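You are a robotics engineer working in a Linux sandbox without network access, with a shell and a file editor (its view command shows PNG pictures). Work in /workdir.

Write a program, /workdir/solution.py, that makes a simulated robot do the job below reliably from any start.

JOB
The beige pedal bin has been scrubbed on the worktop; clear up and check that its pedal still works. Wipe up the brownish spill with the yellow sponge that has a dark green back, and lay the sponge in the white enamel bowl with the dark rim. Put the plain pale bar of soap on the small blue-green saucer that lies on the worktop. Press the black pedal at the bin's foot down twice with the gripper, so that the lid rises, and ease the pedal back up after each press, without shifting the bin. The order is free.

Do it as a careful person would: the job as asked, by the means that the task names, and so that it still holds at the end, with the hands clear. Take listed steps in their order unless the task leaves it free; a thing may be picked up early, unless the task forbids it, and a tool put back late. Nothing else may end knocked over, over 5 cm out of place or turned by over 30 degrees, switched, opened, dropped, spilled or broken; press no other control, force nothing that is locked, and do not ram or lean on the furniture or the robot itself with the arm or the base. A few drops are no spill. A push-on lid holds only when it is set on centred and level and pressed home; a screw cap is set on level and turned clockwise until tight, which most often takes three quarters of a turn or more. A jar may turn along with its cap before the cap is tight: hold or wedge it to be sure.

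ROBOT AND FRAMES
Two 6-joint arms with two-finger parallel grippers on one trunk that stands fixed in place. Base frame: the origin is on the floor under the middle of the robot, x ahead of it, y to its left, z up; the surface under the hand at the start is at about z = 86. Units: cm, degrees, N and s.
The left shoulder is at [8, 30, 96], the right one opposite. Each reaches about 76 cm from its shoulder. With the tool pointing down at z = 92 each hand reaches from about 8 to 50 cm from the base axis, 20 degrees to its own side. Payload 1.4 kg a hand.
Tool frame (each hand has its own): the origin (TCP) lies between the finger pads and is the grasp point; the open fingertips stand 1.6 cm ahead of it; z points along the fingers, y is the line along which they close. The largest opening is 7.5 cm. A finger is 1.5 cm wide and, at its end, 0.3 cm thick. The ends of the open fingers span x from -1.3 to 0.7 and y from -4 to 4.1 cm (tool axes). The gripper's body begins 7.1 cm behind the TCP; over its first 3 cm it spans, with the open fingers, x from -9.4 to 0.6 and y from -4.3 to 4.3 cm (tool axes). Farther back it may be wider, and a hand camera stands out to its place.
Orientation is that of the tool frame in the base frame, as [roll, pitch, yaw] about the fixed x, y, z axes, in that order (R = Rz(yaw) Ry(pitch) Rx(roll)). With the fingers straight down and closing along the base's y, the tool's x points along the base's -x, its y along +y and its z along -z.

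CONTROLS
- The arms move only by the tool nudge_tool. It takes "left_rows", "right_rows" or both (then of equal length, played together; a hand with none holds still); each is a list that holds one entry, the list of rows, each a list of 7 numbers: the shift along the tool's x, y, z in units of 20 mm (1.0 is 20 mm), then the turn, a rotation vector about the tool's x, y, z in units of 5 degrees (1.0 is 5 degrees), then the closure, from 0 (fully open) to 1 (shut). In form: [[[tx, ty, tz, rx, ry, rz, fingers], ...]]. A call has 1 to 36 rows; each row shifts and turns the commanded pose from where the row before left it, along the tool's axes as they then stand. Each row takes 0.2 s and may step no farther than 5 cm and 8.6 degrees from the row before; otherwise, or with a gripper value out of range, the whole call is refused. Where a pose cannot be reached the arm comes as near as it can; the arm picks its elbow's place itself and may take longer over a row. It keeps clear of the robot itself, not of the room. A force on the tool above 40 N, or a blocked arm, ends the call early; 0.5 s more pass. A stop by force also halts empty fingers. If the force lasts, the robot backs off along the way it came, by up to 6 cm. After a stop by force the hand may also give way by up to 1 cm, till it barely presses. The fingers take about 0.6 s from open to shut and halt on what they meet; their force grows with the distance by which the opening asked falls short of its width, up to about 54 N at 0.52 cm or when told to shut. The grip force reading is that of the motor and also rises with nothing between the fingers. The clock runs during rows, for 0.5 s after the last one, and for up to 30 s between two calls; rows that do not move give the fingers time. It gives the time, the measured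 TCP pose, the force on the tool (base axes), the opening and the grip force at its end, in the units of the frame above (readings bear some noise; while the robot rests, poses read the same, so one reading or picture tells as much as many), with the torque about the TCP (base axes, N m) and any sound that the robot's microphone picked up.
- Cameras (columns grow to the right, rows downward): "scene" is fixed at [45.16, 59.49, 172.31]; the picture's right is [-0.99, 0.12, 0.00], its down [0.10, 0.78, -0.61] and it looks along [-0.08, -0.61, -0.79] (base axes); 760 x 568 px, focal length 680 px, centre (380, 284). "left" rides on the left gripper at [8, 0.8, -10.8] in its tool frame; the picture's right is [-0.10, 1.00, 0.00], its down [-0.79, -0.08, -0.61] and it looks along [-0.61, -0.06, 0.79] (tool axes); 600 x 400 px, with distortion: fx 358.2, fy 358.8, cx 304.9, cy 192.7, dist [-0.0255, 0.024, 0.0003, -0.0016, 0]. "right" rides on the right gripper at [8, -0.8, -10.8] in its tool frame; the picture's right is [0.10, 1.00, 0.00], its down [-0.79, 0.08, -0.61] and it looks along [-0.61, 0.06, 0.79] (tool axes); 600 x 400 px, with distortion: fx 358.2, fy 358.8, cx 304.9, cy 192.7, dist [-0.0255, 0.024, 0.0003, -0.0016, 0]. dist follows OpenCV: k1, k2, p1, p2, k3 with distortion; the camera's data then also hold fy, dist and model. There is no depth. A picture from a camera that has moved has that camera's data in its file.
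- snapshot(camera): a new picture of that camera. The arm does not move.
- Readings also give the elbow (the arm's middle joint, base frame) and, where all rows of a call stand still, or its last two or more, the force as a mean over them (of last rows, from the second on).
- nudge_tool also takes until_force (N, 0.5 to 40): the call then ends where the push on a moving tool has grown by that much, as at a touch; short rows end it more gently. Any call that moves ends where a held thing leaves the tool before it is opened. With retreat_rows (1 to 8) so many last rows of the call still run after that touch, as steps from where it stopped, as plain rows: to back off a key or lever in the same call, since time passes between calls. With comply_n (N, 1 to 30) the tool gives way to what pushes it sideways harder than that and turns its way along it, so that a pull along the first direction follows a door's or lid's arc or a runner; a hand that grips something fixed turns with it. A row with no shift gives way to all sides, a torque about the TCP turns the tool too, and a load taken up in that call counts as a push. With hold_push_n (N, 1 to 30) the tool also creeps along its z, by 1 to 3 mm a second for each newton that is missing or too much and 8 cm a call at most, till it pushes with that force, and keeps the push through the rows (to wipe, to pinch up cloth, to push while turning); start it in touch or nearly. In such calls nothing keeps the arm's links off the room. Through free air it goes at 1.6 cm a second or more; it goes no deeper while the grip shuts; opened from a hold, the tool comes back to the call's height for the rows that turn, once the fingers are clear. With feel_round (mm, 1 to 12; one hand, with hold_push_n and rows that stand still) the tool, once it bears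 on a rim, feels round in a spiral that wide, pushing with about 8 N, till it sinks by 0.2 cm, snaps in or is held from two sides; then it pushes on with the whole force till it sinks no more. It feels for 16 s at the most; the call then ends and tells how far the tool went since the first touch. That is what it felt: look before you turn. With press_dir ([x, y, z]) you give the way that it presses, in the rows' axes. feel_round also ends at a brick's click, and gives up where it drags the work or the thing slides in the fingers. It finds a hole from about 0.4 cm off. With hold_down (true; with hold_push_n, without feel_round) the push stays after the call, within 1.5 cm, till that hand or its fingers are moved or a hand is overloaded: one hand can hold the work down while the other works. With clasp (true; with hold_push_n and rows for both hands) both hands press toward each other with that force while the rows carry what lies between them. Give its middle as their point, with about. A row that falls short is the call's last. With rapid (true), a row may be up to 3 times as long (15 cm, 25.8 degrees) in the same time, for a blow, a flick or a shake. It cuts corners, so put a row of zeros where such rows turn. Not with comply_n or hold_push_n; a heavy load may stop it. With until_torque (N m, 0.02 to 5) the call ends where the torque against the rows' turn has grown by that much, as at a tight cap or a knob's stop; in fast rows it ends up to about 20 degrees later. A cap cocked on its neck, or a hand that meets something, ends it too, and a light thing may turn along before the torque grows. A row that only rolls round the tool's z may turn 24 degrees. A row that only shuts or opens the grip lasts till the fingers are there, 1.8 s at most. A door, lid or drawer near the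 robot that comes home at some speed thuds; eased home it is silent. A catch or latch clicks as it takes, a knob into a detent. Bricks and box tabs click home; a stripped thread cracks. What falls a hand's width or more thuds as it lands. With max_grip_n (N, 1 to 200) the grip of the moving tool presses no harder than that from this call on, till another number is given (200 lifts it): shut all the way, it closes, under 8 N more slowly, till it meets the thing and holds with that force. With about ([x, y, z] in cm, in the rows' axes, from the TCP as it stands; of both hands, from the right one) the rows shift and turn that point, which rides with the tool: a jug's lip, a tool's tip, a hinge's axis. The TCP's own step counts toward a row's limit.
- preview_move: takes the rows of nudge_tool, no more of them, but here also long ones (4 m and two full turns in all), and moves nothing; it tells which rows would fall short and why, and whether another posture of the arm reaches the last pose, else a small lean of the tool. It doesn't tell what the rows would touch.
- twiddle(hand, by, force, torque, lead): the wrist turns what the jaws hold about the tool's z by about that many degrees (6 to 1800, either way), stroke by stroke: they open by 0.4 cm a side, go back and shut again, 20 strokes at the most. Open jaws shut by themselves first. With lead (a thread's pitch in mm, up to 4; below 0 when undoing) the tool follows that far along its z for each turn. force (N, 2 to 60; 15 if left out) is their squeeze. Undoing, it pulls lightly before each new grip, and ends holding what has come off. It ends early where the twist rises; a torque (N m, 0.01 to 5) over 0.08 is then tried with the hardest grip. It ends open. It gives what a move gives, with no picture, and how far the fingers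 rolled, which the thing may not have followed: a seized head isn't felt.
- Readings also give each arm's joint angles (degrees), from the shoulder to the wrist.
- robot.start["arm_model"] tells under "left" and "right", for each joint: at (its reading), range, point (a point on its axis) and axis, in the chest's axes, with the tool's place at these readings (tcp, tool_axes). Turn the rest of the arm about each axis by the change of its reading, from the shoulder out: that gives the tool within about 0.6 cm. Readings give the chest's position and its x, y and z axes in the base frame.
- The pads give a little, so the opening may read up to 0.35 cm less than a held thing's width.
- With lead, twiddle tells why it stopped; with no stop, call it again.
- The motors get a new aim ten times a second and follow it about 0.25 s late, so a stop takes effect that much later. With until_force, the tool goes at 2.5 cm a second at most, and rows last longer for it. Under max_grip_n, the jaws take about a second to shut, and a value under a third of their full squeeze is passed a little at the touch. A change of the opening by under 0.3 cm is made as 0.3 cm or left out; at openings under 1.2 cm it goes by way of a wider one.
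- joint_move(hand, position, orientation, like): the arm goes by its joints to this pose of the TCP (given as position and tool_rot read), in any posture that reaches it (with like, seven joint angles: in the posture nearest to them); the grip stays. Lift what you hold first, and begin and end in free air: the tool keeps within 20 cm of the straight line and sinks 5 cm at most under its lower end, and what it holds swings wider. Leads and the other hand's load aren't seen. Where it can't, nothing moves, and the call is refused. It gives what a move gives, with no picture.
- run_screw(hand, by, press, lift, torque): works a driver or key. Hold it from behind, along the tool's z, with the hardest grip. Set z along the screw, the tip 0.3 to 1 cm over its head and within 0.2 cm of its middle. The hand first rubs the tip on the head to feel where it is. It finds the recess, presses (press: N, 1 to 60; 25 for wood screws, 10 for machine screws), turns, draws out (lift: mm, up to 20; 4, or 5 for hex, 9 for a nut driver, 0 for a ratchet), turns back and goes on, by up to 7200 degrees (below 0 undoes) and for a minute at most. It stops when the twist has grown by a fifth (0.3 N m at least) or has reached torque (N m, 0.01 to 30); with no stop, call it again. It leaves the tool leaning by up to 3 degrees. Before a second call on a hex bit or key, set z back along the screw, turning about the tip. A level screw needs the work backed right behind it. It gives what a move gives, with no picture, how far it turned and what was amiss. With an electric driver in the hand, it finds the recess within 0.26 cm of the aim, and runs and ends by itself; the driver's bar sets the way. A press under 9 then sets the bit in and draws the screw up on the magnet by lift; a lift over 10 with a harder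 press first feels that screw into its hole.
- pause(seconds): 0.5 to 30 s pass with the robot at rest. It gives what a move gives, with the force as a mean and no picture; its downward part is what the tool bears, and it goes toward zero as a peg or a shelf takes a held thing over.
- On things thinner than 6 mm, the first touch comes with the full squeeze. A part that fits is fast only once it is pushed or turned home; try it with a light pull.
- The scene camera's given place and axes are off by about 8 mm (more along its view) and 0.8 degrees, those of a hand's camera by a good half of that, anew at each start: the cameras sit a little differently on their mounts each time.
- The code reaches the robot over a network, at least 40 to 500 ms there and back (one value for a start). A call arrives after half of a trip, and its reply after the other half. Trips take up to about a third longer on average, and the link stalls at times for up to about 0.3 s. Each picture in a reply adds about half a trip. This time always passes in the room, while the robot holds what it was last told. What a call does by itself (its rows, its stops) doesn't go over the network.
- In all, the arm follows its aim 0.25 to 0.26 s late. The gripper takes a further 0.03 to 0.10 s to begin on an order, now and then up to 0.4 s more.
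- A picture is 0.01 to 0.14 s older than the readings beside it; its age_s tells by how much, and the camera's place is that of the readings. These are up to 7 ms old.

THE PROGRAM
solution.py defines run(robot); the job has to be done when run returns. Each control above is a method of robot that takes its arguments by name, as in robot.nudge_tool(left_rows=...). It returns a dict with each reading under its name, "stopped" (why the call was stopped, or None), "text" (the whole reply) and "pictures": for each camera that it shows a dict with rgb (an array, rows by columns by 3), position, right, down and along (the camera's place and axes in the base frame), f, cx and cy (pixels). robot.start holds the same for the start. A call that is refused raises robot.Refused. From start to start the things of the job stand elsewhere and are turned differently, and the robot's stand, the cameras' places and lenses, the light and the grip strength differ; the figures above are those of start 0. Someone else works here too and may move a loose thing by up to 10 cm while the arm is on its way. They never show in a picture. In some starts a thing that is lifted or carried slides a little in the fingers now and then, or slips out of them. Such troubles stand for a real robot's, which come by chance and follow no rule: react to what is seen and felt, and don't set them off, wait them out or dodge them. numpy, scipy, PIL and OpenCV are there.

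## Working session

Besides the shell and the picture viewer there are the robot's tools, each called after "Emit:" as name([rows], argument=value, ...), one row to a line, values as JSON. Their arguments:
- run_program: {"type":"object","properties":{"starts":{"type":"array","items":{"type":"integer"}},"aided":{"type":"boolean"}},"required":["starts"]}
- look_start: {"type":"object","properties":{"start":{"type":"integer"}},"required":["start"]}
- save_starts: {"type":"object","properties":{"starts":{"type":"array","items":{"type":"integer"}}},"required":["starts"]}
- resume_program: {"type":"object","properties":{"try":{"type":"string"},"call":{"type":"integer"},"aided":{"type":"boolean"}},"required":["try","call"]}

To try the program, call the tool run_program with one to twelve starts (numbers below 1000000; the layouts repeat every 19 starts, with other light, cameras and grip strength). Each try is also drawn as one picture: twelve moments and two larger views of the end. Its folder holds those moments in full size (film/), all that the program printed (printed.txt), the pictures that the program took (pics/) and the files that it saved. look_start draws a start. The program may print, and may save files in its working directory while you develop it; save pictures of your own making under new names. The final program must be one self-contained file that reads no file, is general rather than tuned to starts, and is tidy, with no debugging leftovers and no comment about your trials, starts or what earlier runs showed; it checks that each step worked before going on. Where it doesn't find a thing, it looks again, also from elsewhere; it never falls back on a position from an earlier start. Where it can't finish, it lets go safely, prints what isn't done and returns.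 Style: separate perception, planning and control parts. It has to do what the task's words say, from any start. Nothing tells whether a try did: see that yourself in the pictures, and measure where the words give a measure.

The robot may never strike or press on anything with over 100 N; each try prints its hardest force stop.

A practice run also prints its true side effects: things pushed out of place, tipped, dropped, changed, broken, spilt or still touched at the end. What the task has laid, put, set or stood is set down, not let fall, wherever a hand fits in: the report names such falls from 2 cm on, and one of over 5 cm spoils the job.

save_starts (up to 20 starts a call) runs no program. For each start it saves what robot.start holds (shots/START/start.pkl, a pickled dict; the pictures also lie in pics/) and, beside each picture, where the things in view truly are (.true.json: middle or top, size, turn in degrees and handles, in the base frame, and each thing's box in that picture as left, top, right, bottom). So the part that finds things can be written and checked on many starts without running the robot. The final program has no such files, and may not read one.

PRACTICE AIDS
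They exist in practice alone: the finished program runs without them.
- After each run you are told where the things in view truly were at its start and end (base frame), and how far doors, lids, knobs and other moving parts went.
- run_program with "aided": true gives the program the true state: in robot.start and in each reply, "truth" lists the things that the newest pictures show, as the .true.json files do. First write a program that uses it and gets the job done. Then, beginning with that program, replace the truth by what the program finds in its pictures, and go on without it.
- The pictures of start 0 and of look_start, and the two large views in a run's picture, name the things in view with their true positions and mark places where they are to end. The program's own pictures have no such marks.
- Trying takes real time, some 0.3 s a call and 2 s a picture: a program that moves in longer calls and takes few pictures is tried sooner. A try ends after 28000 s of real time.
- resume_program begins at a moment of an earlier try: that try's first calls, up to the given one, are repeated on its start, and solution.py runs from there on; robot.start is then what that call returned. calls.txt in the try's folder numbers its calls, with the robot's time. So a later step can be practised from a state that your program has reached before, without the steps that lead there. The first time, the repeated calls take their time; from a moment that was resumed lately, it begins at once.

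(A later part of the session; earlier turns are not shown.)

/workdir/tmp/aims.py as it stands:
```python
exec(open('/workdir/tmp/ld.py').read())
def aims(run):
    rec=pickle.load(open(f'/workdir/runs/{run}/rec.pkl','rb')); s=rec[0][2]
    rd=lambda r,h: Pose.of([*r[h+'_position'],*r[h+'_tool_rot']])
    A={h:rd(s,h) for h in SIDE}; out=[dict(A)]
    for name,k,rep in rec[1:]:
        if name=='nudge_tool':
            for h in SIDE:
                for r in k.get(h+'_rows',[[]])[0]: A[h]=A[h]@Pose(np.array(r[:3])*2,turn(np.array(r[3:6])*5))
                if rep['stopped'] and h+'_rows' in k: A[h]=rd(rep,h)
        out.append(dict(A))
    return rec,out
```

```bash
cd /workdir && cat src/e_job.py
```

```text
# =============================================================================
# The job
# =============================================================================

GRIP_FORCE = {"soap": 35, "sponge": 12}
HELD_GAP = {"soap": (4.7, 6.2), "sponge": (1.0, 6.9)}
SURVEY_SWINGS = (-45, -15, 20)          # toward the arm's own side
ATTEMPTS = 6


class Job:
    def __init__(self, robot):
        self.robot = robot
        self.arms = {hand: Arm(robot, hand) for hand in SIDE}
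        self.world = World()
        self.belief = self.world.belief
        self.planner = Planner(self.world)
        self.sought = list(MODELS)      # things that pictures are searched for
        self.presses = 0

    # ---- Looking

    def look(self, camera, things=None):
        """Takes a picture; returns its view and the things that it shows."""
        picture = self.robot.snapshot(camera=camera)["pictures"][camera]
        view = self.world.open_view(camera, picture, self.arms)
        held = [arm.load for arm in self.arms.values()]
        return view, self.world.recognise(view, [thing for thing in things or self.sought if thing not in held])

    def look_toward(self, point, hand):
        """Takes a picture of a place from high up."""
        arm = self.use(hand)
        self.travel(arm, survey_pose(hand, azimuth(point - arm_base(hand)), apart(point, arm_base(hand))))
        return self.look(hand)

    def survey(self, shift=0):
        """Looks over the whole worktop with all three cameras."""
        for arm in self.arms.values():
            self.park(arm)
        views = [self.look("scene")[0]]
        for hand, swing in product(SIDE, SURVEY_SWINGS):
            self.travel(self.use(hand), survey_pose(hand, (swing + shift) * SIDE[hand]))
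            views.append(self.look(hand)[0])
        self.world.map_worktop(views)

    def find(self, *things):
        """Makes sure that things are known, by looking again if need be."""
        for look in (lambda: self.look("scene"), self.survey, lambda: self.survey(-12)):
            if self.world.lost & set(things):
                look()
        missing = self.world.lost & set(things)
        if missing:
            raise Trouble(f"found no {' and no '.join(sorted(missing))}")

    # ---- Moving

    def tool(self, arm):
        return self.belief.true_pose(arm.hand, arm.reading)

    def space(self, arm):
        load = load_balls(arm.load, arm.in_tool) if arm.load else None
        return self.planner.space(arm.hand, gap=arm.gap, load=load, ignored=[arm.load])

    def follow(self, arm, poses, speed):
        arm.follow([self.belief.reading_for(arm.hand, pose) for pose in poses], speed)

    def travel(self, arm, goal):
        route = self.space(arm).route(self.tool(arm), goal)
        if route is None:
            raise Trouble(f"the {arm.hand} hand has no free way")
        self.follow(arm, route[1:], CARRYING if arm.load else FAST)

    def step_to(self, arm, goal):
        arm.step_to(self.belief.reading_for(arm.hand, goal))

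    def rise(self, arm, height, speed=GENTLE):
        """Goes up and back the way a hand comes down."""
        tool, space = self.tool(arm), self.space(arm)
        self.follow(arm, [space.over(tool, part * height) for part in (0.5, 1.0)], speed)

    def park(self, arm):
        if np.linalg.norm(self.tool(arm).p - park_pose(arm.hand).p) > 4:
            self.travel(arm, park_pose(arm.hand))

    def use(self, hand):
        """The arm of that name, with the other one out of its way."""
        for other in self.arms.values():
            if other.hand != hand:
                self.park(other)
        return self.arms[hand]

    # ---- Handling

    def line_up(self, arm, grasp):
        """Brings the open fingers just over a thing; returns False if it has moved too far for this grasp."""
        thing = grasp.hold.thing
        self.travel(arm, self.space(arm).over(grasp.tool_at(self.belief.pose(thing)), LOOK_RISE))
        for _ in range(5):
            before = self.belief.pose(thing)
            if thing not in self.look(arm.hand)[1]:
                self.world.lost.add(thing)
                raise Trouble(f"the {thing} isn't where it was")
            pose = self.belief.pose(thing)
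            if apart(before.p, pose.p) > 2.5 or abs(wrap(before.yaw - pose.yaw, 180)) > 15:
                self.rise(arm, 2.0)
                return False
            goal = backed(grasp.tool_at(pose), AIM_RISE)
            miss = self.tool(arm).twist_to(goal)
            if np.linalg.norm(miss[:3]) < 1.2 and abs(miss[:3] @ goal.R[:, 1]) < 0.35 and abs(miss[5]) < 3:
                break
            if miss[2] < -2:
                self.step_to(arm, backed(goal, 1.2))
            self.step_to(arm, goal)
        return True

    def pick(self, arm, grasp):
        """Takes up the thing over which the fingers are lined up."""
        thing = grasp.hold.thing
        pose = self.belief.pose(thing)
        goal = grasp.tool_at(pose)
        self.step_to(arm, backed(goal, 1.5))
        self.step_to(arm, goal)
        if self.tool(arm).p[2] > goal.p[2] + 0.7:
            raise Trouble(f"the fingers didn't get down beside the {thing}")
        arm.grip(1.0, GRIP_FORCE[thing])
        if not HELD_GAP[thing][0] < arm.gap < HELD_GAP[thing][1]:
            raise Trouble(f"the fingers shut to {arm.gap} cm and don't hold the {thing}")
        upright = Grasp(grasp.hold, grasp.bearing).tool_at(pose)
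        miss = upright.inverse.carry(self.tool(arm).p) * [1, 0, 1]
        arm.load, arm.in_tool, arm.taken_at = thing, grasp.hold.in_thing.inverse.shifted(-miss), upright
        self.rise(arm, CARRY_RISE)

    def lower(self, arm, goal, above):
        """Comes down from above to a tool pose and on till the load rests."""
        self.step_to(arm, goal.twisted(goal.twist_to(above) * 1.4 / (above.p[2] - goal.p[2])))
        if not arm.sink(4.0):
            raise Trouble(f"the {arm.load} met nothing to rest on")

    def let_go(self, arm):
        """Opens the fingers and backs off; what they held is expected right there."""
        if arm.load:
            pose = self.tool(arm) @ arm.in_tool
            self.belief.reset(arm.load, [1.2, 1.2, 0.4, 4.0, 4.0, 10.0], Pose.flat(pose.p, pose.yaw, max(pose.p[2], TOP)).values)
            self.world.handled.add(arm.load)
        arm.load = None
        arm.grip(0.0)
        self.rise(arm, LOOK_RISE)

    def set_down(self, arm, goal):
        above = backed(goal, CARRY_RISE)
        self.travel(arm, above)
        self.lower(arm, goal, above)
        self.let_go(arm)

    def take_for(self, thing, use, offsets):
        """Takes a thing in a hold that serves a use, setting it down on the way if need be."""
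        for _ in range(ATTEMPTS):
            plan = self.planner.transfer(thing, use, offsets)
            if not plan:
                raise Trouble(f"no hand can take the {thing} for this")
            grasp, down = plan
            arm = self.use(grasp.hold.hand)
            if self.line_up(arm, grasp):
                self.pick(arm, grasp)
                if down is None:
                    return arm, grasp.hold
                self.set_down(arm, down)
        raise Trouble(f"got no good hold of the {thing}")

    def lay(self, thing, target, offsets):
        """Lays a thing on the saucer or in the bowl; returns the hand that did it."""
        arm, hold = self.take_for(thing, lambda hold: self.planner.placing(hold, target), offsets)
        self.look("scene", [target])
        for _ in range(3):
            before = self.belief.pose(target)
            plan = self.planner.placing(hold, target, arm.in_tool)
            if not plan:
                raise Trouble(f"the {target} is out of reach")
            above = above_target(plan[1], thing, arm.in_tool, target)
            self.travel(arm, above)
            self.look(arm.hand, [target])
            shift = (self.belief.pose(target).p - before.p) * [1, 1, 0]
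            if np.linalg.norm(shift) < 1.0:
                break
        self.lower(arm, plan[1].shifted(shift), above.shifted(shift))
        self.let_go(arm)
        return arm.hand

    def recover(self):
        """Puts back what is still held and brings the hands up, after a step went wrong."""
        for arm in self.arms.values():
            thing = arm.load
            with suppress(Trouble):
                if thing and arm.gap > HELD_GAP[thing][0]:
                    self.set_down(arm, arm.taken_at)
            with suppress(Trouble):
                if arm.load and arm.gap > HELD_GAP[thing][0]:
                    arm.sink(12.0)
            with suppress(Trouble):
                if arm.closure or self.tool(arm).p[2] < TOP + LOOK_RISE:
                    self.let_go(arm)
            if thing:
                self.world.lost.add(thing)

    # ---- The steps

    def soap_on_saucer(self):
        soap, saucer = self.belief.pose("soap"), self.belief.pose("saucer")
        return apart(soap.p, saucer.p) < 2.8 and soap.R[2, 2] > 0.97

    def put_soap_on_saucer(self):
        self.find("soap", "saucer")
        if not self.soap_on_saucer():
            hand = self.lay("soap", "saucer", (0, 1.2, 2.2, 2.8))
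            if "soap" not in self.look(hand)[1] and "soap" not in self.look_toward(self.belief.pose("saucer").p, hand)[1]:
                self.world.lost.add("soap")
                raise Trouble("the soap isn't seen where it was laid")
        if not self.soap_on_saucer():
            raise Trouble("the soap lies off the saucer's middle")

    def wipe(self, points):
        """Draws the sponge over these points and leaves it beside them; returns the hand that did it."""
        arm, hold = self.take_for("sponge", lambda hold: self.planner.strokes(hold, points), (0, 1.0))
        plan = self.planner.strokes(hold, points, arm.in_tool)
        if not plan:
            raise Trouble("the spill is out of reach")
        first, *others = plan[1]
        self.travel(arm, backed(first, CARRY_RISE))
        self.lower(arm, first, backed(first, CARRY_RISE))
        depth = self.belief.reading_for(arm.hand, first).p[2] - arm.aim.p[2] + 0.1
        for corner in (*others, first):
            self.follow(arm, [corner.shifted(-depth * UP)], GENTLE)
        self.step_to(arm, self.tool(arm).shifted(0.3 * UP))
        self.let_go(arm)
        return arm.hand

    def wipe_spill(self):
        self.find("sponge")
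        if self.world.spill is None:
            self.survey(-12)
            self.world.spill = self.world.likeliest_spill()
        if self.world.spill is None:
            raise Trouble("found no spill")
        hand = self.wipe(self.world.spill)
        left, shown = self.world.leftovers(self.look_toward(self.world.spill.mean(axis=0), hand)[0])
        if len(left):
            raise Trouble("some of the spill is left")

    def sponge_in_bowl(self, hand):
        return (self.world.sponge_in_bowl(self.look(hand, ["bowl"])[0])
                or self.world.sponge_in_bowl(self.look_toward(self.belief.pose("bowl").p, hand)[0]))

    def put_sponge_in_bowl(self):
        self.find("bowl")
        if "sponge" in self.world.lost and self.sponge_in_bowl(nearer_hand(self.belief.pose("bowl").p)):
            return
        self.find("sponge")
        if not self.sponge_in_bowl(self.lay("sponge", "bowl", (0, 1.2, 2.2, 3.2))):
            self.world.lost.add("sponge")
            raise Trouble("the sponge isn't seen in the bowl")

    def press_once(self, arm, goal):
        """Presses the pedal to its stop, watches the lid rise and eases the pedal up."""
        for height in (2.4, 1.4, 0.6):
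            self.step_to(arm, goal.shifted(height * UP))
        if not arm.sink(2.1, step=0.3, firmness=0.3):
            raise Trouble("the fingers missed the pedal")
        shut = self.world.lid_darkness(self.look("scene", ["saucer"])[0])
        treadle = Treadle(arm)
        down = treadle.press()
        raised = self.world.lid_darkness(self.look("scene", ["saucer"])[0])
        treadle.ease_up()
        self.follow(arm, [goal.shifted(PRESS_RISE * UP)], GENTLE)
        if not down:
            raise Trouble("the pedal didn't go all the way down")
        if None not in (shut, raised) and raised < shut + 0.15:
            print("The pedal went down to its stop, but the lid wasn't seen to rise.")
        self.presses += 1

    def press_pedal(self):
        self.find("pedal")
        press = self.planner.pedal_press()
        if press is None:
            raise Trouble("no hand reaches the pedal")
        arm = self.use(press.hand)
        arm.grip(0.6)
        self.travel(arm, press.tool_at(self.belief.pose("pedal")).shifted(PRESS_RISE * UP))
        self.look(arm.hand, ["pedal"])
        arm.grip(1.0)
        while self.presses < 2:
            self.press_once(arm, press.tool_at(self.belief.pose("pedal")))
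        self.rise(arm, 4.0)
        self.park(arm)
        arm.grip(0.0)

    def attempt(self, step):
        """Repeats a step till it works; returns what last went wrong if it never does."""
        for _ in range(ATTEMPTS):
            try:
                step()
                return None
            except Trouble as trouble:
                failure = trouble
                self.recover()
        return failure

    def get_ready(self):
        for arm in self.arms.values():
            if self.tool(arm).p[2] < TOP + LOOK_RISE:
                self.rise(arm, 9.0, CARRYING)
        self.survey()
        self.world.spill = self.world.likeliest_spill()

    def stand_clear(self):
        for arm in self.arms.values():
            self.park(arm)

    def run(self):
        steps = (("the look over the worktop", self.get_ready), ("putting the soap on the saucer", self.put_soap_on_saucer),
                 ("wiping up the spill", self.wipe_spill), ("laying the sponge in the bowl", self.put_sponge_in_bowl),
                 ("pressing the pedal twice", self.press_pedal), ("taking the hands away", self.stand_clear))
        for name, step in steps:
            failure = self.attempt(step)
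            if failure:
                print(f"Not done: {name} ({failure}).")


def run(robot):
    Job(robot).run()
```

```bash
cd /workdir && sed -n 1,330p src/b_perception.py
```

```text
# =============================================================================
# Perception
# =============================================================================

WORK_X, WORK_Y = (24.0, 92.0), (-70.0, 70.0)    # where things are looked for
STRAY = 14.0                                    # how far from its last place a thing is sought
FINGERTIP = np.array([0.55, 0.15, 1.55])        # a finger's apex; y counts from its pad
PEDAL_TOP, PEDAL_TO_BIN = 4.25, 15.0
BIN_RADIUS, BIN_HEIGHT = 12.5, 38.0
BOWL_RADIUS, BOWL_HEIGHT = 8.5, 5.6
SAUCER_RADIUS, SAUCER_HEIGHT = 6.4, 1.2


def ring(radius, z, count=48, x=0.0):
    angles = np.linspace(0, 2 * np.pi, count, endpoint=False)
    return np.c_[x + radius * np.cos(angles), radius * np.sin(angles), np.full(count, z)]


def grid(length, width, z, count=4):
    return np.array([[length * u, width * v, z] for u, v in product(np.linspace(-0.5, 0.5, count), repeat=2)])


def rounded_box(length, width, low, high, corner, edge):
    layers = ((low, edge), (low + 0.3 * edge, 0.3 * edge), (low + edge, 0),
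              (high - edge, 0), (high - 0.3 * edge, 0.3 * edge), (high, edge))
    quarters = ((1, 1, 0), (-1, 1, 90), (-1, -1, 180), (1, -1, 270))
    return np.array([[u * (length / 2 - corner), v * (width / 2 - corner), z] + (corner - inset) * heading(start + angle)
                     for (z, inset), (u, v, start), angle in product(layers, quarters, (0, 30, 60, 90))])


@dataclass(frozen=True)
class Model:
    """What a thing looks like.  Its frame lies at the middle of its foot."""
    size: tuple         # length, width, height
    parts: tuple        # convex point sets that make its outline
    colour: str         # the colour that the outline bounds
    probes: tuple       # (points, colour, least share of them that has this colour)
    yaws: tuple         # turns that a search tries


def block_model(size, corner, edge, colour, face):
    length, width, height = size
    probes = ((grid(length - 2, width - 2, height), face, 0.5), (ring(length, 1.0, 16), "worktop", 0.0))
    return Model(size, (rounded_box(length, width, 0, height, corner, edge),), colour, probes, (0, 30, 60, 90, 120, 150))


MODELS = {
    "bowl": Model((2 * BOWL_RADIUS, 2 * BOWL_RADIUS, BOWL_HEIGHT), (ring(BOWL_RADIUS - 0.15, BOWL_HEIGHT - 0.15),), "white",
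                  ((ring(6, BOWL_HEIGHT, 12), "white", 0.5), (ring(BOWL_RADIUS, BOWL_HEIGHT, 24), "line", 0.35),
                   (ring(13, 3.0, 16), "worktop", 0.15)), (0,)),
    "saucer": Model((2 * SAUCER_RADIUS, 2 * SAUCER_RADIUS, SAUCER_HEIGHT),
                    (np.vstack([ring(SAUCER_RADIUS, SAUCER_HEIGHT - 0.1), ring(SAUCER_RADIUS, SAUCER_HEIGHT - 0.25)]),), "teal",
                    ((ring(5.3, 1.0, 20), "teal", 0.25), (ring(8.5, 1.0, 16), "worktop", 0.2)), (0,)),
    "sponge": block_model((9.5, 6.5, 3.15), 0.7, 0.15, "sponge", "green"),
    "soap": block_model((8.5, 5.5, 3.5), 0.45, 0.4, "soap", "soap"),
    "pedal": Model((4.8, 9.3, PEDAL_TOP),
                   (rounded_box(4.8, 9.3, PEDAL_TOP - 0.85, PEDAL_TOP, 1.0, 0.2),
                    np.vstack([ring(BIN_RADIUS - 0.3, z, x=PEDAL_TO_BIN) for z in (-0.1, 2.2)])), "black",
                   ((grid(3.2, 7.4, PEDAL_TOP), "black", 0.6),
                    (grid(2, 14, 1.0) - [7.5, 0, 0], "worktop", 0.4),
                    (np.vstack([ring(9, z, 8, PEDAL_TO_BIN) for z in (9, 14)]), "white", 0.5)), (-30, 0, 30)),
}


def sample(image, pixels):
    """The image at the pixels, between its points; zero outside it."""
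    flat = np.asarray(pixels, np.float32).reshape(-1, 2)
    padded = np.resize(flat, (-(-len(flat) // 1000), 1000, 2))
    values = cv2.remap(image, padded, None, cv2.INTER_LINEAR)
    return values.reshape(-1, *image.shape[2:])[:len(flat)].reshape(*np.shape(pixels)[:-1], *image.shape[2:])


def disc(diameter):
    return cv2.getStructuringElement(cv2.MORPH_ELLIPSE, (diameter, diameter))


class View:
    """One picture, freed of distortion, with its colours and edges."""

    def __init__(self, name, picture, tool=None, gap=0.0):
        self.name, self.gap = name, gap
        self.focal = np.array([picture["f"], picture.get("fy", picture["f"])])
        self.centre = np.array([picture["cx"], picture["cy"]]) - 0.5
        left, _, right = np.linalg.svd(np.array([picture["right"], picture["down"], picture["along"]]).T)
        camera = Pose(np.array(picture["position"], float), left @ right)
        self.carrier = camera if tool is None else tool
        self.mount = self.carrier.inverse @ camera
        rgb = np.asarray(picture["rgb"], np.float32) / 255
        if "dist" in picture:
            K = np.array([[self.focal[0], 0, self.centre[0]], [0, self.focal[1], self.centre[1]], [0, 0, 1]])
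            maps = cv2.initUndistortRectifyMap(K, np.array(picture["dist"], float), None, K, rgb.shape[1::-1], cv2.CV_32FC1)
            rgb = cv2.remap(rgb, *maps, cv2.INTER_LINEAR, borderMode=cv2.BORDER_REPLICATE)
        self.rgb = cv2.GaussianBlur(rgb, (0, 0), 0.7)
        self.lab = cv2.cvtColor(self.rgb, cv2.COLOR_RGB2Lab)
        self.open = np.ones(rgb.shape[:2], np.float32)      # 0 where the robot is in the way
        self.found_edges = {}

    def camera(self, errors):
        """The camera's pose, given the twists of its carrier and of its mount."""
        return self.carrier.twisted(errors[:6]) @ self.mount.twisted(errors[6:12])

    def project(self, camera, points):
        local = (points - camera.p) @ camera.R
        return local[..., :2] / np.maximum(local[..., 2:], 0.5) * self.focal + self.centre

    def scale(self, camera, point):
        """Pixels to the centimetre at a point."""
        return self.focal[0] / max(np.linalg.norm(point - camera.p), 8.0)

    def cover(self, camera, points, margin):
        """Marks what these points enclose as hidden."""
        hull = cv2.convexHull(self.project(camera, points).clip(-5000, 5000).astype(np.int32))
        cv2.fillConvexPoly(self.open, hull, 0)
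        cv2.polylines(self.open, [hull], True, 0, 2 * margin)

    def cover_balls(self, camera, balls, margin):
        for ball in balls[(balls[:, :3] - camera.p) @ camera.R[:, 2] > balls[:, 3] + margin]:
            radius = self.focal[0] * (ball[3] + margin) / ((ball[:3] - camera.p) @ camera.R[:, 2])
            cv2.circle(self.open, self.project(camera, ball[:3]).astype(int).tolist(), int(radius), 0, -1)

    @cached_property
    def colours(self):
        light, a, b = cv2.split(self.lab)
        hue, chroma = np.degrees(np.arctan2(b, a)) % 360, np.hypot(a, b)
        thin_dark = cv2.morphologyEx(light, cv2.MORPH_BLACKHAT, disc(9)) > 14
        redness = a - np.interp(b, [18, 40, 52], [4.0, 8.0, 1.0])      # glare and lamp glow pale the worktop
        masks = {
            "worktop": (redness > 0) & (light > 24) & (chroma > 30 - 0.45 * np.maximum(light - 35, 0)),
            "soap": (redness < -1.5) & (hue < 120) & (chroma > np.where(a < -2, 12, 19)) & (light > 30),
            "sponge": (redness < -1.5) & (hue < 158) & (chroma > 14) & ((light > 35) | (a < -7)),
            "green": (hue > 115) & (hue < 158) & (a < -9) & (light < 62),
            "teal": (hue > 145) & (hue < 230) & (chroma > 8) & (light > 35),
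            "white": (light > 48) & (chroma < 32) & (a < 9) & (a > -9),
            "black": (light < 42) & (chroma < 23) & (a > -7),
            "line": cv2.dilate(thin_dark.astype(np.uint8), disc(5)) > 0,
        }
        return {name: mask.astype(np.float32) for name, mask in masks.items()}

    def edges(self, colour):
        """Points and outward normals where a colour meets its background (white: a dark rim)."""
        if colour not in self.found_edges:
            mask = cv2.morphologyEx(self.colours[colour].astype(np.uint8), cv2.MORPH_OPEN, np.ones((3, 3)))
            contours = [c[:, 0].astype(float) for c in cv2.findContours(mask, cv2.RETR_LIST, cv2.CHAIN_APPROX_NONE)[0] if len(c) > 24]
            points = np.vstack([np.zeros((1, 2))] + contours)
            normals = np.vstack([np.ones((1, 2))] + [(np.roll(c, -3, 0) - np.roll(c, 3, 0))[:, ::-1] * [-1, 1] for c in contours])
            normals /= np.linalg.norm(normals, axis=1, keepdims=True) + 1e-9
            steps = np.arange(-3.0, 5.1 if colour == "white" else 3.6, 0.5)
            across = points[:, None] + steps[:, None] * normals[:, None]
            profile = sample(self.lab, across)
            good = sample(self.open, across).min(axis=1) > 0.99
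            if colour == "white":
                light = profile[..., 0]
                depth = np.minimum(light[:, :1] - 12, light[:, -1:]) - light
                weight = np.maximum(depth - 0.6 * depth.max(axis=1, keepdims=True), 0) + 1e-9
                offset = weight @ steps / weight.sum(axis=1)
                good &= depth.max(axis=1) > 5
            else:
                profile = (profile - profile[:, :1]) * [0.4, 1.0, 0.5]
                change = profile[:, -1:]
                share = (profile * change).sum(axis=2) / ((change ** 2).sum(axis=2) + 1)
                offset = steps[-1] + 0.25 - 0.5 * share.clip(0, 1).sum(axis=1)
                behind = self.colours["worktop"] + (colour == "soap") * self.colours["teal"]
                good &= (sample(behind, across[:, -1]) > 0.5) & (np.linalg.norm(change[:, 0], axis=1) > 5)
            self.found_edges[colour] = (points + offset[:, None] * normals)[good], normals[good]
        return self.found_edges[colour]


def outline(view, camera, points):
    """The corners of a convex part's outline in a picture."""
    pixels = view.project(camera, points)
    return pixels[cv2.convexHull(pixels.astype(np.float32), returnPoints=False).ravel()]


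def outline_distance(view, camera, model, pose, pixels):
    """How far pixels lie outside a thing's outline, and the outline's normal there."""
    distances, normals = [], []
    for part in model.parts:
        corners = outline(view, camera, pose.carry(part))
        sides = (np.roll(corners, -1, 0) - corners)[:, ::-1] * [1, -1]
        sides /= np.linalg.norm(sides, axis=1, keepdims=True) + 1e-9
        beyond = pixels @ sides.T - (corners * sides).sum(axis=1)
        distances.append(beyond.max(axis=1))
        normals.append(sides[beyond.argmax(axis=1)])
    nearest, each = np.argmin(distances, axis=0), np.arange(len(pixels))
    return np.array(distances)[nearest, each], np.array(normals)[nearest, each]


def slopes(function, values, step=0.01):
    base = function(values)
    return base, np.array([function(values + step * unit) - base for unit in np.eye(len(values))]).T / step


@dataclass
class Match:
    """A thing's outline laid over a picture."""
    values: np.ndarray      # the camera's two twists, then the thing's pose
    spread: np.ndarray      # their covariance
    support: float          # share of the outline that lies on edges
    surprise: float         # squared distance from what was expected, in standard deviations

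    @property
    def pose(self):
        return Pose.of(self.values[12:])


def match_outline(view, model, expected, spread):
    """Fits camera errors and a thing's pose to a picture's edges; None if it isn't seen there."""
    values = np.array(expected, float)
    points, normals = view.edges(model.colour)
    scale = view.scale(view.camera(values), values[12:15])
    noise = 0.5 + 0.04 * scale
    stiffness = np.linalg.inv(spread)

    def distance(v, pixels):
        return outline_distance(view, view.camera(v), model, Pose.of(v[12:]), pixels)

    near = np.abs(distance(values, points)[0]) < 4.5 * scale
    points, normals = points[near], normals[near]
    for gate in (3.0, 2.5, 2.0, 1.5, 1.0, 0.7, 0.5, 0.35, 0.25, 0.25):
        gate = max(gate * scale, 2.0)
        off, facing = distance(values, points)
        used = np.flatnonzero((np.abs(off) < gate) & ((facing * normals).sum(axis=1) > 0.6))
        if len(used) < 15:
            return None
        few = points[used[::1 + len(used) // 120]]
        off, slope = slopes(lambda v: distance(v, few)[0], values)
        worth = min(len(used) / scale / 3, 10) / len(few)       # neighbours err alike: 3 cm of edge count once
        weight = worth / noise ** 2 / (1 + (3 * off / gate) ** 2)
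        information = slope.T @ (weight[:, None] * slope) + stiffness
        values -= np.linalg.solve(information, slope.T @ (weight * off) + stiffness @ (values - expected))
    support = judge_outline(view, model, values, points[used], gate)
    if not support:
        return None
    return Match(values, np.linalg.inv(information), support, float((values - expected) @ stiffness @ (values - expected)))


def spills_over(view, model, match):
    """Whether the thing's colour goes on beyond much of the matched outline."""
    camera = view.camera(match.values)
    along = outline_marks(outline(view, camera, match.pose.carry(model.parts[0])))
    outward = along - along.mean(axis=0)
    beyond = along + outward / np.linalg.norm(outward, axis=1, keepdims=True) * (3 + 0.4 * view.scale(camera, match.pose.p))
    return model.colour in ("soap", "sponge", "teal") and sample(view.colours[model.colour] * view.open, beyond).mean() > 0.25


def outline_marks(corners, count=80):
    loop = np.vstack([corners, corners[:1]])
    run = np.r_[0, np.cumsum(np.linalg.norm(np.diff(loop, axis=0), axis=1))]
    marks = np.linspace(0, run[-1], count, endpoint=False)
    return np.c_[np.interp(marks, run, loop[:, 0]), np.interp(marks, run, loop[:, 1])]


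def judge_outline(view, model, values, points, gate):
    """The share of an outline that lies on edges, or 0 if the picture speaks against the thing."""
    camera, pose = view.camera(values), Pose.of(values[12:])
    for probes, colour, least in model.probes:
        pixels = view.project(camera, pose.carry(probes))
        seen = sample(view.open, pixels) > 0.99
        if seen.sum() >= 3 and sample(view.colours[colour], pixels[seen]).mean() < least:
            return 0.0
    corners = outline(view, camera, pose.carry(model.parts[0]))
    inside = cv2.fillConvexPoly(np.zeros(view.open.shape, np.uint8), corners.clip(-5000, 5000).round().astype(np.int32), 1)
    inside = (cv2.erode(inside, disc(5)) > 0) & (view.open > 0)
    if inside.sum() < 40 or (view.colours["worktop"] * (view.lab[..., 1] > 11))[inside].mean() > 0.08:
        return 0.0
    share = float((np.linalg.norm(outline_marks(corners)[:, None] - points, axis=2).min(axis=1) < gate).mean())
    return share if share >= 0.2 else 0.0


def likely_places(view, camera, model, near=None, count=3):
    """The poses on the worktop, or near a point, at which a picture's colours fit a thing best."""
    spans = (WORK_X, WORK_Y) if near is None else [(middle - STRAY, middle + STRAY) for middle in near[:2]]
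    xs, ys = np.meshgrid(*(np.arange(*span) for span in spans), indexing="ij")
    places = np.stack([xs, ys, np.full(xs.shape, TOP)], axis=-1)
    scores = []
    for yaw in model.yaws:
        score = 1.0
        for probes, colour, _ in model.probes:
            pixels = view.project(camera, places[:, :, None] + Pose.flat([0, 0], yaw, 0).carry(probes))
            score = score * sample(view.colours[colour] * view.open, pixels).mean(axis=2)
        scores.append(ndimage.gaussian_filter(score, 0.8))
    best, found = np.max(scores, axis=0), []
    while len(found) < count and best.max() > 0.04:
        cell = np.unravel_index(best.argmax(), best.shape)
        found.append(Pose.flat(places[cell], model.yaws[np.argmax([score[cell] for score in scores])]))
        best[np.hypot(xs - xs[cell], ys - ys[cell]) < 4] = 0
    return found


def find_fingertip(view, expected):
    """The apex of the dark finger near a pixel, or None if its background is dark too."""
    u, v = expected.round().astype(int)
    light, a, b = cv2.split(view.lab[v - 36:v + 44, u - 36:u + 36])
    tone = light + 0.8 * np.hypot(a, b)
    finger, behind = np.percentile(tone[-10:], 15), np.median(tone[:40])
    labels, count = ndimage.label(tone < (finger + behind) / 2)
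    if behind - finger < 35 or not labels[-1].any():
        return None
    rows, columns = np.nonzero(labels == np.bincount(labels[-1][labels[-1] > 0]).argmax())
    top = rows.min()
    if top < 3 or np.ptp(columns[rows < top + 12]) > 20:
        return None
    return np.array([u - 36 + columns[rows < top + 3].mean(), v - 36 + top - 0.5])


def finger_hulls(gap):
    """Point sets round the two fingers and the body behind them, in the tool frame."""
    finger = np.array([[0.6, 0, 1.6], [-1.3, 0, 1.6], [0.6, 0.3, 1.6], [0.6, 0, -7], [-6, 0, -7], [0.6, 1.9, -6.2]])
    return [(finger + [0, gap / 2, 0]) * [1, side, 1] for side in (1, -1)] + [
        np.array(list(product((0.6, -9.4), (-5.0, 5.0), (-6.6, -8.0))))]


class Belief:
    """A Kalman filter over the things' poses and the errors of cameras and joints."""

    JOINT_OFFSETS = np.array([1.0, 1.0, 1.0, 1.5, 1.8, 2.5])
    JOINT_PLAY = np.array([0.25, 0.3, 0.4, 0.8, 0.9, 0.9])
    WOBBLE = np.array([0.06] * 3 + [0.25] * 3)
    LYING = np.array([4.0, 4.0, 0.05, 0.3, 0.3, 25.0])
    PROPPED = np.array([4.0, 4.0, 0.7, 7.0, 7.0, 25.0])
    SURPRISE = 22.0

    def __init__(self):
        self.slots, self.mean, self.spread = {}, np.zeros(0), np.zeros((0, 0))
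        self.last_joints = {}
        self.reset("scene", [0.7] * 3 + [0.7] * 3)
        self.reset("scene mount", [0.01] * 6)
        for hand in SIDE:
            self.reset(hand, self.JOINT_OFFSETS)
            self.reset(hand + " play", self.JOINT_PLAY)
```

```bash
cd /workdir && sed -n 330,620p src/b_perception.py; cat tmp/mk_ease.py tmp/lays.py tmp/t_pp.py tmp/lg.sh; ls runs tmp
```

```text
            self.reset(hand + " play", self.JOINT_PLAY)
            self.reset(hand + " wobble", self.WOBBLE)
            self.reset(hand + " mount", [0.3] * 3 + [0.4] * 3)

    def reset(self, name, deviations, values=0.0):
        if name not in self.slots:
            self.slots[name] = slice(len(self.mean), len(self.mean) + 6)
            self.mean, self.spread = np.pad(self.mean, (0, 6)), np.pad(self.spread, (0, 6))
        self.fade(name, 0.0, deviations)
        self.mean[self.slots[name]] = values

    def fade(self, name, kept, deviations):
        """Keeps a share of what is known about a slot and fills up with its usual scatter."""
        slot = self.slots[name]
        self.mean[slot] *= kept
        self.spread[slot] *= kept
        self.spread[:, slot] *= kept
        self.spread[slot, slot] += (1 - kept ** 2) * np.diag(np.square(deviations))

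    def pick(self, name):
        return np.eye(len(self.mean))[self.slots[name]]

    def play_kept(self, hand, posture):
        return float(np.exp(-np.linalg.norm(posture.joints - self.last_joints.get(hand, posture.joints)) / 90))

    def advance(self, hand, reading):
        """Moves on to the posture in which a hand takes its next picture."""
        posture = Posture(hand, reading)
        self.fade(hand + " play", self.play_kept(hand, posture), self.JOINT_PLAY)
        self.fade(hand + " wobble", 0.0, self.WOBBLE)
        self.last_joints[hand] = posture.joints

    def tool_error(self, hand, reading):
        posture = Posture(hand, reading)
        kept = self.play_kept(hand, posture)
        joints = self.mean[self.slots[hand]] + kept * self.mean[self.slots[hand + " play"]]
        return posture.jacobian @ joints + kept * self.mean[self.slots[hand + " wobble"]]

    def true_pose(self, hand, reading):
        return reading.twisted(self.tool_error(hand, reading))

    def reading_for(self, hand, pose):
        """What the arm reads when its tool truly is at a pose."""
        return pose.twisted(-self.tool_error(hand, pose.twisted(-self.tool_error(hand, pose))))

    def errors_of(self, view):
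        """The matrix that takes the state to the two twists of a view's camera."""
        name, carrier = view.name, self.pick(view.name)
        if name in SIDE:
            carrier = Posture(name, view.carrier).jacobian @ (carrier + self.pick(name + " play")) + self.pick(name + " wobble")
        return np.vstack([carrier, self.pick(name + " mount")])

    def camera(self, view):
        return view.camera(self.errors_of(view) @ self.mean)

    def absorb(self, matrix, values, spread):
        """Takes on new values and a new covariance for matrix @ state."""
        before = matrix @ self.spread @ matrix.T
        gain = np.linalg.solve(before, matrix @ self.spread).T
        self.mean += gain @ (values - matrix @ self.mean)
        self.spread -= gain @ (before - spread) @ gain.T
        self.spread = (self.spread + self.spread.T) / 2

    def pose(self, thing):
        return Pose.of(self.mean[self.slots[thing]]) if thing in self.slots else None

    @property
    def things(self):
        return {thing: self.pose(thing) for thing in MODELS if thing in self.slots}

    def doubt(self, thing):
        slot = self.slots[thing]
        return float(np.sqrt(np.trace(self.spread[slot, slot][:2, :2])))

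    def learn_mount(self, view):
        """Learns how a hand's camera sits from where it sees the open fingertips."""
        matrix = self.pick(view.name + " mount")
        tips = (FINGERTIP + [0, view.gap / 2, 0]) * np.array([[1, 1, 1], [1, -1, 1]])
        expected, slope = slopes(lambda twist: view.project(view.mount.twisted(twist), tips).ravel(), matrix @ self.mean)
        seen = [find_fingertip(view, pixel) for pixel in expected.reshape(2, 2)]
        if any(tip is None for tip in seen):
            return False
        stiffness, miss = np.linalg.inv(matrix @ self.spread @ matrix.T), np.ravel(seen) - expected
        spread = np.linalg.inv(stiffness + slope.T @ slope / 1.5 ** 2)
        step = spread @ slope.T @ miss / 1.5 ** 2
        if step @ stiffness @ step + np.sum((miss - slope @ step) ** 2) / 1.5 ** 2 > 2 * self.SURPRISE:
            return False
        self.absorb(matrix, matrix @ self.mean + step, spread)
        return True

    def track(self, view, thing):
        """Looks for a thing where it is believed to be."""
        matrix = np.vstack([self.errors_of(view), self.pick(thing)])
        match = match_outline(view, MODELS[thing], matrix @ self.mean, matrix @ self.spread @ matrix.T)
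        if match is None or match.surprise > self.SURPRISE:
            return None
        self.absorb(matrix, match.values, match.spread)
        return match

    def try_at(self, view, model, pose, deviations):
        """Matches a thing near a pose without taking the result on."""
        errors = self.errors_of(view)
        spread = np.diag(np.r_[np.zeros(12), np.square(deviations)])
        spread[:12, :12] = errors @ self.spread @ errors.T
        return match_outline(view, model, np.r_[errors @ self.mean, pose.values], spread)

    def search(self, view, thing, near=None, deviations=LYING):
        """Looks for a thing on the worktop and forgets its old place if it is found."""
        model = MODELS[thing]
        tries = [(self.try_at(view, model, pose, deviations), pose) for pose in likely_places(view, self.camera(view), model, near)]
        tries = [(match, pose) for match, pose in tries if match and match.support >= 0.36
                 and match.surprise < self.SURPRISE and not spills_over(view, model, match)]
        if not tries:
            return None
        match, pose = max(tries, key=lambda pair: pair[0].support)
        self.reset(thing, deviations, pose.values)
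        self.absorb(np.vstack([self.errors_of(view), self.pick(thing)]), match.values, match.spread)
        return match


CELL = 0.25
PLAN = np.stack(np.meshgrid(np.arange(*WORK_X, CELL), np.arange(*WORK_Y, CELL), [TOP], indexing="ij"), axis=-1)[:, :, 0]


def cells_of(points):
    """Row and column of points in the plan of the worktop."""
    return tuple(np.round((np.asarray(points)[..., k] - PLAN[0, 0, k]) / CELL).astype(int).clip(0, PLAN.shape[k] - 1) for k in (0, 1))


def solid_of(thing):
    """Point sets that enclose all of a thing."""
    extra = {"bowl": [np.vstack([ring(BOWL_RADIUS, BOWL_HEIGHT), ring(7.5, 2.8), ring(4.5, 0)])],
             "pedal": [np.vstack([ring(BIN_RADIUS + 0.5, z, x=PEDAL_TO_BIN) for z in (0, BIN_HEIGHT)]),
                       np.vstack([grid(6, 11, z) for z in (BIN_HEIGHT - 6, BIN_HEIGHT - 2)])]}
    return list(MODELS[thing].parts) + extra.get(thing, [])


class TopView:
    """A picture laid flat on the worktop, without what the robot and the known things hide."""

    def __init__(self, view, camera, things):
        for thing, pose in things.items():
            for part in solid_of(thing):
                points = pose.carry(part)
                if ((points - camera.p) @ camera.R[:, 2]).max() > 0:
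                    view.cover(camera, points, int(1 + 0.5 * view.scale(camera, pose.p)))
        pixels, rays = view.project(camera, PLAN), PLAN - camera.p
        steep = -rays[..., 2] > 0.3 * np.linalg.norm(rays, axis=2)
        self.seen = (sample(view.open, pixels) > 0.99) & steep & (rays @ camera.R[:, 2] > 1)
        self.bare = self.seen & (sample(view.colours["worktop"], pixels) > 0.5)
        self.tone = np.log(sample(view.rgb, pixels) + 0.02)

    def clutter(self):
        """Cells of small things that stand free on the worktop."""
        labels, count = ndimage.label(self.seen & ~self.bare)
        areas = np.bincount(labels.ravel()) * CELL ** 2
        return ((areas > 6) & (areas < 130))[labels] & (labels > 0)

    def above_ground(self, values):
        """Values less their median over the worktop round about."""
        valid = ndimage.binary_erosion(self.bare, iterations=2)
        if not valid.any():
            return np.zeros(values.shape)
        weight = cv2.GaussianBlur(valid.astype(np.float32), (0, 0), 5 / CELL) + 1e-6
        filled = np.where(valid, values, cv2.GaussianBlur(values * valid, (0, 0), 5 / CELL) / weight)
        ground = ndimage.median_filter(filled[::4, ::4], 17)
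        return np.where(valid, cv2.GaussianBlur(filled, (0, 0), 1) - cv2.resize(ground, values.shape[::-1]), 0)

    def stains(self, least_area):
        """Sharp-edged patches that lack blue and are no shadows: (strength, points), strongest first."""
        tint = self.above_ground(self.tone[..., 2] - self.tone[..., 0])
        shade = self.above_ground(self.tone[..., 0])
        labels, count = ndimage.label(ndimage.binary_opening((tint < -0.09) & (shade > -0.2), iterations=2))
        found = []
        for label in np.flatnonzero(np.bincount(labels.ravel())[1:] * CELL ** 2 >= least_area) + 1:
            patch = ndimage.binary_fill_holes(labels == label)
            area = patch.sum() * CELL ** 2
            inward = ndimage.binary_erosion(patch, iterations=1) & ~ndimage.binary_erosion(patch, iterations=4)
            outward = ndimage.binary_dilation(patch, iterations=4) & ~ndimage.binary_dilation(patch, iterations=1)
            step = np.median(tint[outward]) - np.median(tint[inward])
            if area < 200 and step > 0.1 and self.bare[outward].mean() > 0.6 and np.median(shade[outward]) > -0.08:
                found.append((step * np.sqrt(area), PLAN[ndimage.binary_dilation(patch, iterations=2)]))
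        return sorted(found, key=lambda stain: -stain[0])


class World:
    """What the pictures have shown: the things, the free worktop, clutter and stains."""

    def __init__(self):
        self.belief = Belief()
        self.bare = np.zeros(PLAN.shape[:2], bool)
        self.odd = np.zeros(PLAN.shape[:2], bool)
        self.clutter_distance = np.full(PLAN.shape[:2], 100.0)
        self.stains = []
        self.spill = None               # points of the worktop that still want wiping
        self.lost = set(MODELS)         # things that may be anywhere
        self.handled = set()            # things that may lie on something else

    def open_view(self, name, picture, arms):
        """A view with the robot and what it holds masked out."""
        belief = self.belief
        view = View(name, picture, arms[name].reading, arms[name].gap) if name in arms else View(name, picture)
        for hand, arm in arms.items():
            load = [] if arm.load is None else [arm.in_tool.carry(rounded_box(*np.add(MODELS[arm.load].size[:2], 1), -0.7, 4.2, 1, 0))]
            if hand == name:
                belief.advance(hand, arm.reading)
                if arm.gap > 7:
                    belief.learn_mount(view)
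                for hull in finger_hulls(arm.gap) + load:
                    view.cover(view.mount.twisted(belief.pick(hand + " mount") @ belief.mean), hull, 5)
            else:
                tool, camera = belief.true_pose(hand, arm.reading), belief.camera(view)
                view.cover_balls(camera, np.vstack([carry_balls(tool, hand_balls(hand, arm.gap)), Posture(hand, tool).balls]), 2.5)
                for hull in load:
                    view.cover(camera, tool.carry(hull), 8)
        return view

    def recognise(self, view, things):
        """Updates these things from a view and returns the ones that it shows."""
        seen = {thing for thing in things if thing not in self.lost and self.belief.track(view, thing)}
        for thing in things:
            near = None if thing in self.lost else self.belief.pose(thing).p
            if thing not in seen and self.belief.search(view, thing, near, Belief.PROPPED if thing in self.handled else Belief.LYING):
                seen.add(thing)
        self.lost -= seen
        return seen

    def top_view(self, view):
        return TopView(view, self.belief.camera(view), self.belief.things)

    def map_worktop(self, views):
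        """Takes the free worktop, clutter and stains from views."""
        for view in views:
            top = self.top_view(view)
            self.bare |= top.bare
            self.odd |= top.clutter()
            self.stains += top.stains(least_area=10)
        clutter = self.odd & ~self.bare
        for thing, pose in self.belief.things.items():
            for part in MODELS[thing].parts:
                points = pose.carry(part)
                clutter &= np.hypot(*(PLAN - points.mean(axis=0))[..., :2].T).T > np.ptp(points[:, :2], axis=0).max() / 2 + 3.5
        clutter = ndimage.binary_opening(clutter, iterations=3)
        if clutter.any():
            self.clutter_distance = np.maximum(ndimage.distance_transform_edt(~clutter) * CELL - 1.0, 0)

    def likeliest_spill(self):
        """Points of the stain within reach that the views agree on most, or None."""
        stains = [(strength, points) for strength, points in self.stains if apart(points[0], arm_base(nearer_hand(points[0]))) < 64]
        groups = [[other for other in stains if apart(other[1].mean(axis=0), points.mean(axis=0)) < 4] for _, points in stains]
        if not groups:
            return None
        group = max(groups, key=lambda group: sum(strength for strength, _ in group))
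        return max(group, key=lambda stain: stain[0])[1]

    def leftovers(self, view):
        """Points of the spill's old place that a view shows stained, and the share of that place that it shows."""
        top = self.top_view(view)
        old = np.zeros(PLAN.shape[:2], bool)
        old[cells_of(self.spill)] = True
        near = ndimage.distance_transform_edt(~old) * CELL < 2.5
        stains = [points for _, points in top.stains(least_area=1.5) if near[cells_of(points)].mean() > 0.7]
        return np.vstack([np.zeros((0, 3))] + stains), top.bare[old].mean()

    def sponge_in_bowl(self, view):
        """Whether a view shows the sponge's green back, and all of it within the bowl's rim."""
        camera, bowl = self.belief.camera(view), self.belief.pose("bowl")
        rim = outline(view, camera, bowl.carry(np.vstack([ring(BOWL_RADIUS, z) for z in (BOWL_HEIGHT, BOWL_HEIGHT + 1.5)])))
        inside = cv2.fillConvexPoly(np.zeros(view.open.shape, np.uint8), rim.clip(-5000, 5000).astype(np.int32), 1) > 0
        labels, _ = ndimage.label(view.colours["green"] * view.open > 0)
        green = np.isin(labels, labels[inside]) & (labels > 0)
        return green.sum() > 8 * view.scale(camera, bowl.p) ** 2 and inside[green].mean() > 0.9

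    def lid_darkness(self, view):
        """The share of the bin's top that looks dark, as it does with the lid up; None if it is out of view."""
        points = self.belief.pose("pedal").carry(np.vstack([ring(radius, BIN_HEIGHT - 3.5, 24, PEDAL_TO_BIN) for radius in (3, 6, 9)]))
        camera = self.belief.camera(view)
        pixels = view.project(camera, points)
        seen = sample(view.open, pixels) > 0.99
        return float(sample(view.colours["black"], pixels[seen]).mean()) if seen.mean() > 0.3 and camera.p[2] > points[0, 2] + 10 else None

    def free_spots(self, thing, near):
        """Places with bare worktop all round at which to set a thing down, the nearest first."""
        free = ndimage.binary_closing(self.bare, iterations=4) | (np.hypot(*(PLAN - near)[..., :2].T).T < 6.5)
        if self.spill is not None:
            free[cells_of(self.spill)] = False
        room = np.minimum(ndimage.distance_transform_edt(free) * CELL, self.clutter_distance)
        spots = [spot for spot in PLAN[::12, ::12][room[::12, ::12] > 7]
                 if all(apart(spot, pose.p) > MODELS[other].size[0] / 2 + 8.5 for other, pose in self.belief.things.items() if other != thing)]
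        return sorted(spots, key=lambda spot: apart(spot, near))
import sys
exec(open('tmp/aims.py').read())
run,n0,cfg=sys.argv[1],int(sys.argv[2]),sys.argv[3]
rec,A=aims(run)
open('tmp/x_ease.py','w').write(f'''
def experiment(self):
    arm=self.arms['left']; arm.closure=1.0
    first=arm.aim=Pose.of({A[n0]['left'].values.tolist()}); Treadle.LEEWAY=20; top=arm.reading.p
    def heard(n): return [r['heard'] for _,_,r in _REC[n:] if r.get('heard')]
    def pulses(t,shut,delta,joint):
        o=[]; F=0.0; t.bear(F+4,t.sunk-0.5); least=t.sunk; idle=0
        for k in range(120):
            left=least-shut; drop=np.interp(left,[0.45,1.6],[.25,0.6]); b=1.5+3*drop
            d=least-0.4; m=len(_REC)
            arm.send([t.aim_at(F,d)]*2+[t.aim_at(F+b,d)],leeway=20); adv=max(least-t.sunk,0); least-=adv
            F+=6*adv-drop
            if least-shut<0.5: break
        o.append('%.1f:%.0f'%(F,100*(t.sunk-shut))); t.bear(F+delta,least-0.4); base=arm.aim; P=Posture('left',base)
        def lifted(x):
            if joint is None: return base.shifted(x*UP)
            piv,ax=P.pivots[joint],P.axes[joint]; Q=Posture('left',arm.reading); lever=np.cross(Q.axes[joint],Q.tool.p-Q.pivots[joint])[2]
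            return Pose(piv,turn(np.degrees(x/lever)*ax))@base.shifted(-piv)
        for k in range(22):
            m=len(_REC); arm.send([lifted(0.1*k+x) for x in np.linspace(.01,.1,10)],leeway=20); o.append('%.0f%s'%(100*(t.sunk-shut),'T' if heard(m) else ''))
        return ' '.join(o)
    for c in {cfg}:
        t=Treadle(arm); t.top=top; t.first_aim=first; t.bear(0,-1.5); t.bear(0,-.5); t.bear(0,0); t.bear(9,0); shut=t.sunk
        ok=t.press(); m=len(_REC); s0=t.sunk; o=pulses(t,shut,*c); t.bear(0,0); _log('XX',c,ok,heard(m),o)
''')
exec(open('/workdir/tmp/ld.py').read())
import json,time
NAMES={'pedal':'pedal','bowl':'corn basin','saucer':'saucer','sponge':'sponge','soap':'olive soap bar'}
def layout(i):
    T={}
    for s in (i,i+19):
        for c in ('scene','left','right'):
            for t in json.load(open(f'/workdir/shots/{s}/pics/000_{c}.true.json'))['things']:
                for n,k in NAMES.items():
                    if t['name']==k: T[n]=Pose.flat(t['centre'],0 if n=='pedal' else t.get('yaw',0))
    W=World()
    for n in T: W.belief.reset(n,Belief.LYING,T[n].values)
    return T,W
def compliance(P):
    J=np.cross(P.axes,P.tool.p-P.pivots).T
    return J@np.diag(1/JOINT_STIFFNESS)@J.T
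exec(open('/workdir/tmp/lays.py').read())
seen=set()
for i in range(19):
    T,W=layout(i); ped=T['pedal']; res=[]
    key=tuple(ped.p[:2].round())
    if key in seen: continue
    seen.add(key)
    W.belief.reset('soap',Belief.LYING,T['saucer'].shifted([0,0,.7]).values); W.belief.reset('sponge',Belief.LYING,T['bowl'].shifted([0,0,.7]).values)
    hand=nearer_hand(ped.p); S=Space(W,hand,gap=0,ignored=['pedal'])
    pr=Planner(W).pedal_press(); P=Posture(pr.hand,pr.tool_at(ped)); C=compliance(P)
    print(i,ped.p[:2],'dist %.0f'%apart(ped.p,arm_base(hand)),'now k=%.1f Kzz=%.1f'%(1/C[2,2],np.linalg.inv(C)[2,2]),P.joints.round(),'clr %.1f'%S.clearance(P.tool))
    for bearing,tilt,roll,py in product(range(-60,61,15),range(12,44,3),range(-120,121,30),(-2,0,2)):
        t=Press(hand,Pose.tool([0,0,0],bearing,tilt).R@turn([0,0,roll]),py).tool_at(ped); P=Posture(hand,t)
        if joint_slack(P)<8: continue
        res.append((compliance(P)[2,2],bearing,tilt,roll,py,t,P))
    res.sort(key=lambda r:r[0]); n=0
    for r in res:
        c=S.clearance(r[5])
        if c>1.5 and S.clearance(r[5].shifted(-2.7*UP))>0.5:
            C=compliance(r[6]); print('    k=%.1f Kzz=%.1f clr %.1f'%(1/C[2,2],np.linalg.inv(C)[2,2],c),r[1:5],r[6].joints.round(),'slack up',round(S.slack(r[5].shifted(4*UP)))); n+=1
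            if n>=2: break
#!/bin/bash
# lg.sh dir from to
sed 's/, /,/g' /workdir/runs/$1/log.txt | grep -v -E ' step_to| travel| rise| take_for|pick ->' | awk -v a=${2:-0} -v b=${3:-9999} '$1+0>=a && $1+0<=b' | sed 's/| err.*//' | cut -c1-${4:-200}
runs:
002_start0
003_start0
003_start10
003_start12
005_start0
006_start1
007_start1
008_start14
009_start1
010_start14
010_start17
010_start2
011_start14
012_start14
013_start14
014_start14
015_start14
016_start14
017_start14
018_start14
019_start14
020_start14
021_start14
022_start14
023_start2
024_start2

tmp:
aims.py
cal.py
cal2.py
col.py
crop.py
lay.py
lays.py
ld.py
lg.sh
lm.py
m0.png
m1.png
m2.png
m3.png
m4.png
mk_ease.py
mont.py
mont2.py
show.py
sp.py
t17.py
t_balls.py
t_cls.py
t_det.py
t_hand.py
t_k.py
t_ped.py
t_plan.py
t_pp.py
t_sp.py
t_sp2.py
tips.py
tr.py
v.png
x_block.py
x_ease.py
x_fold.py
x_pedal.py
```

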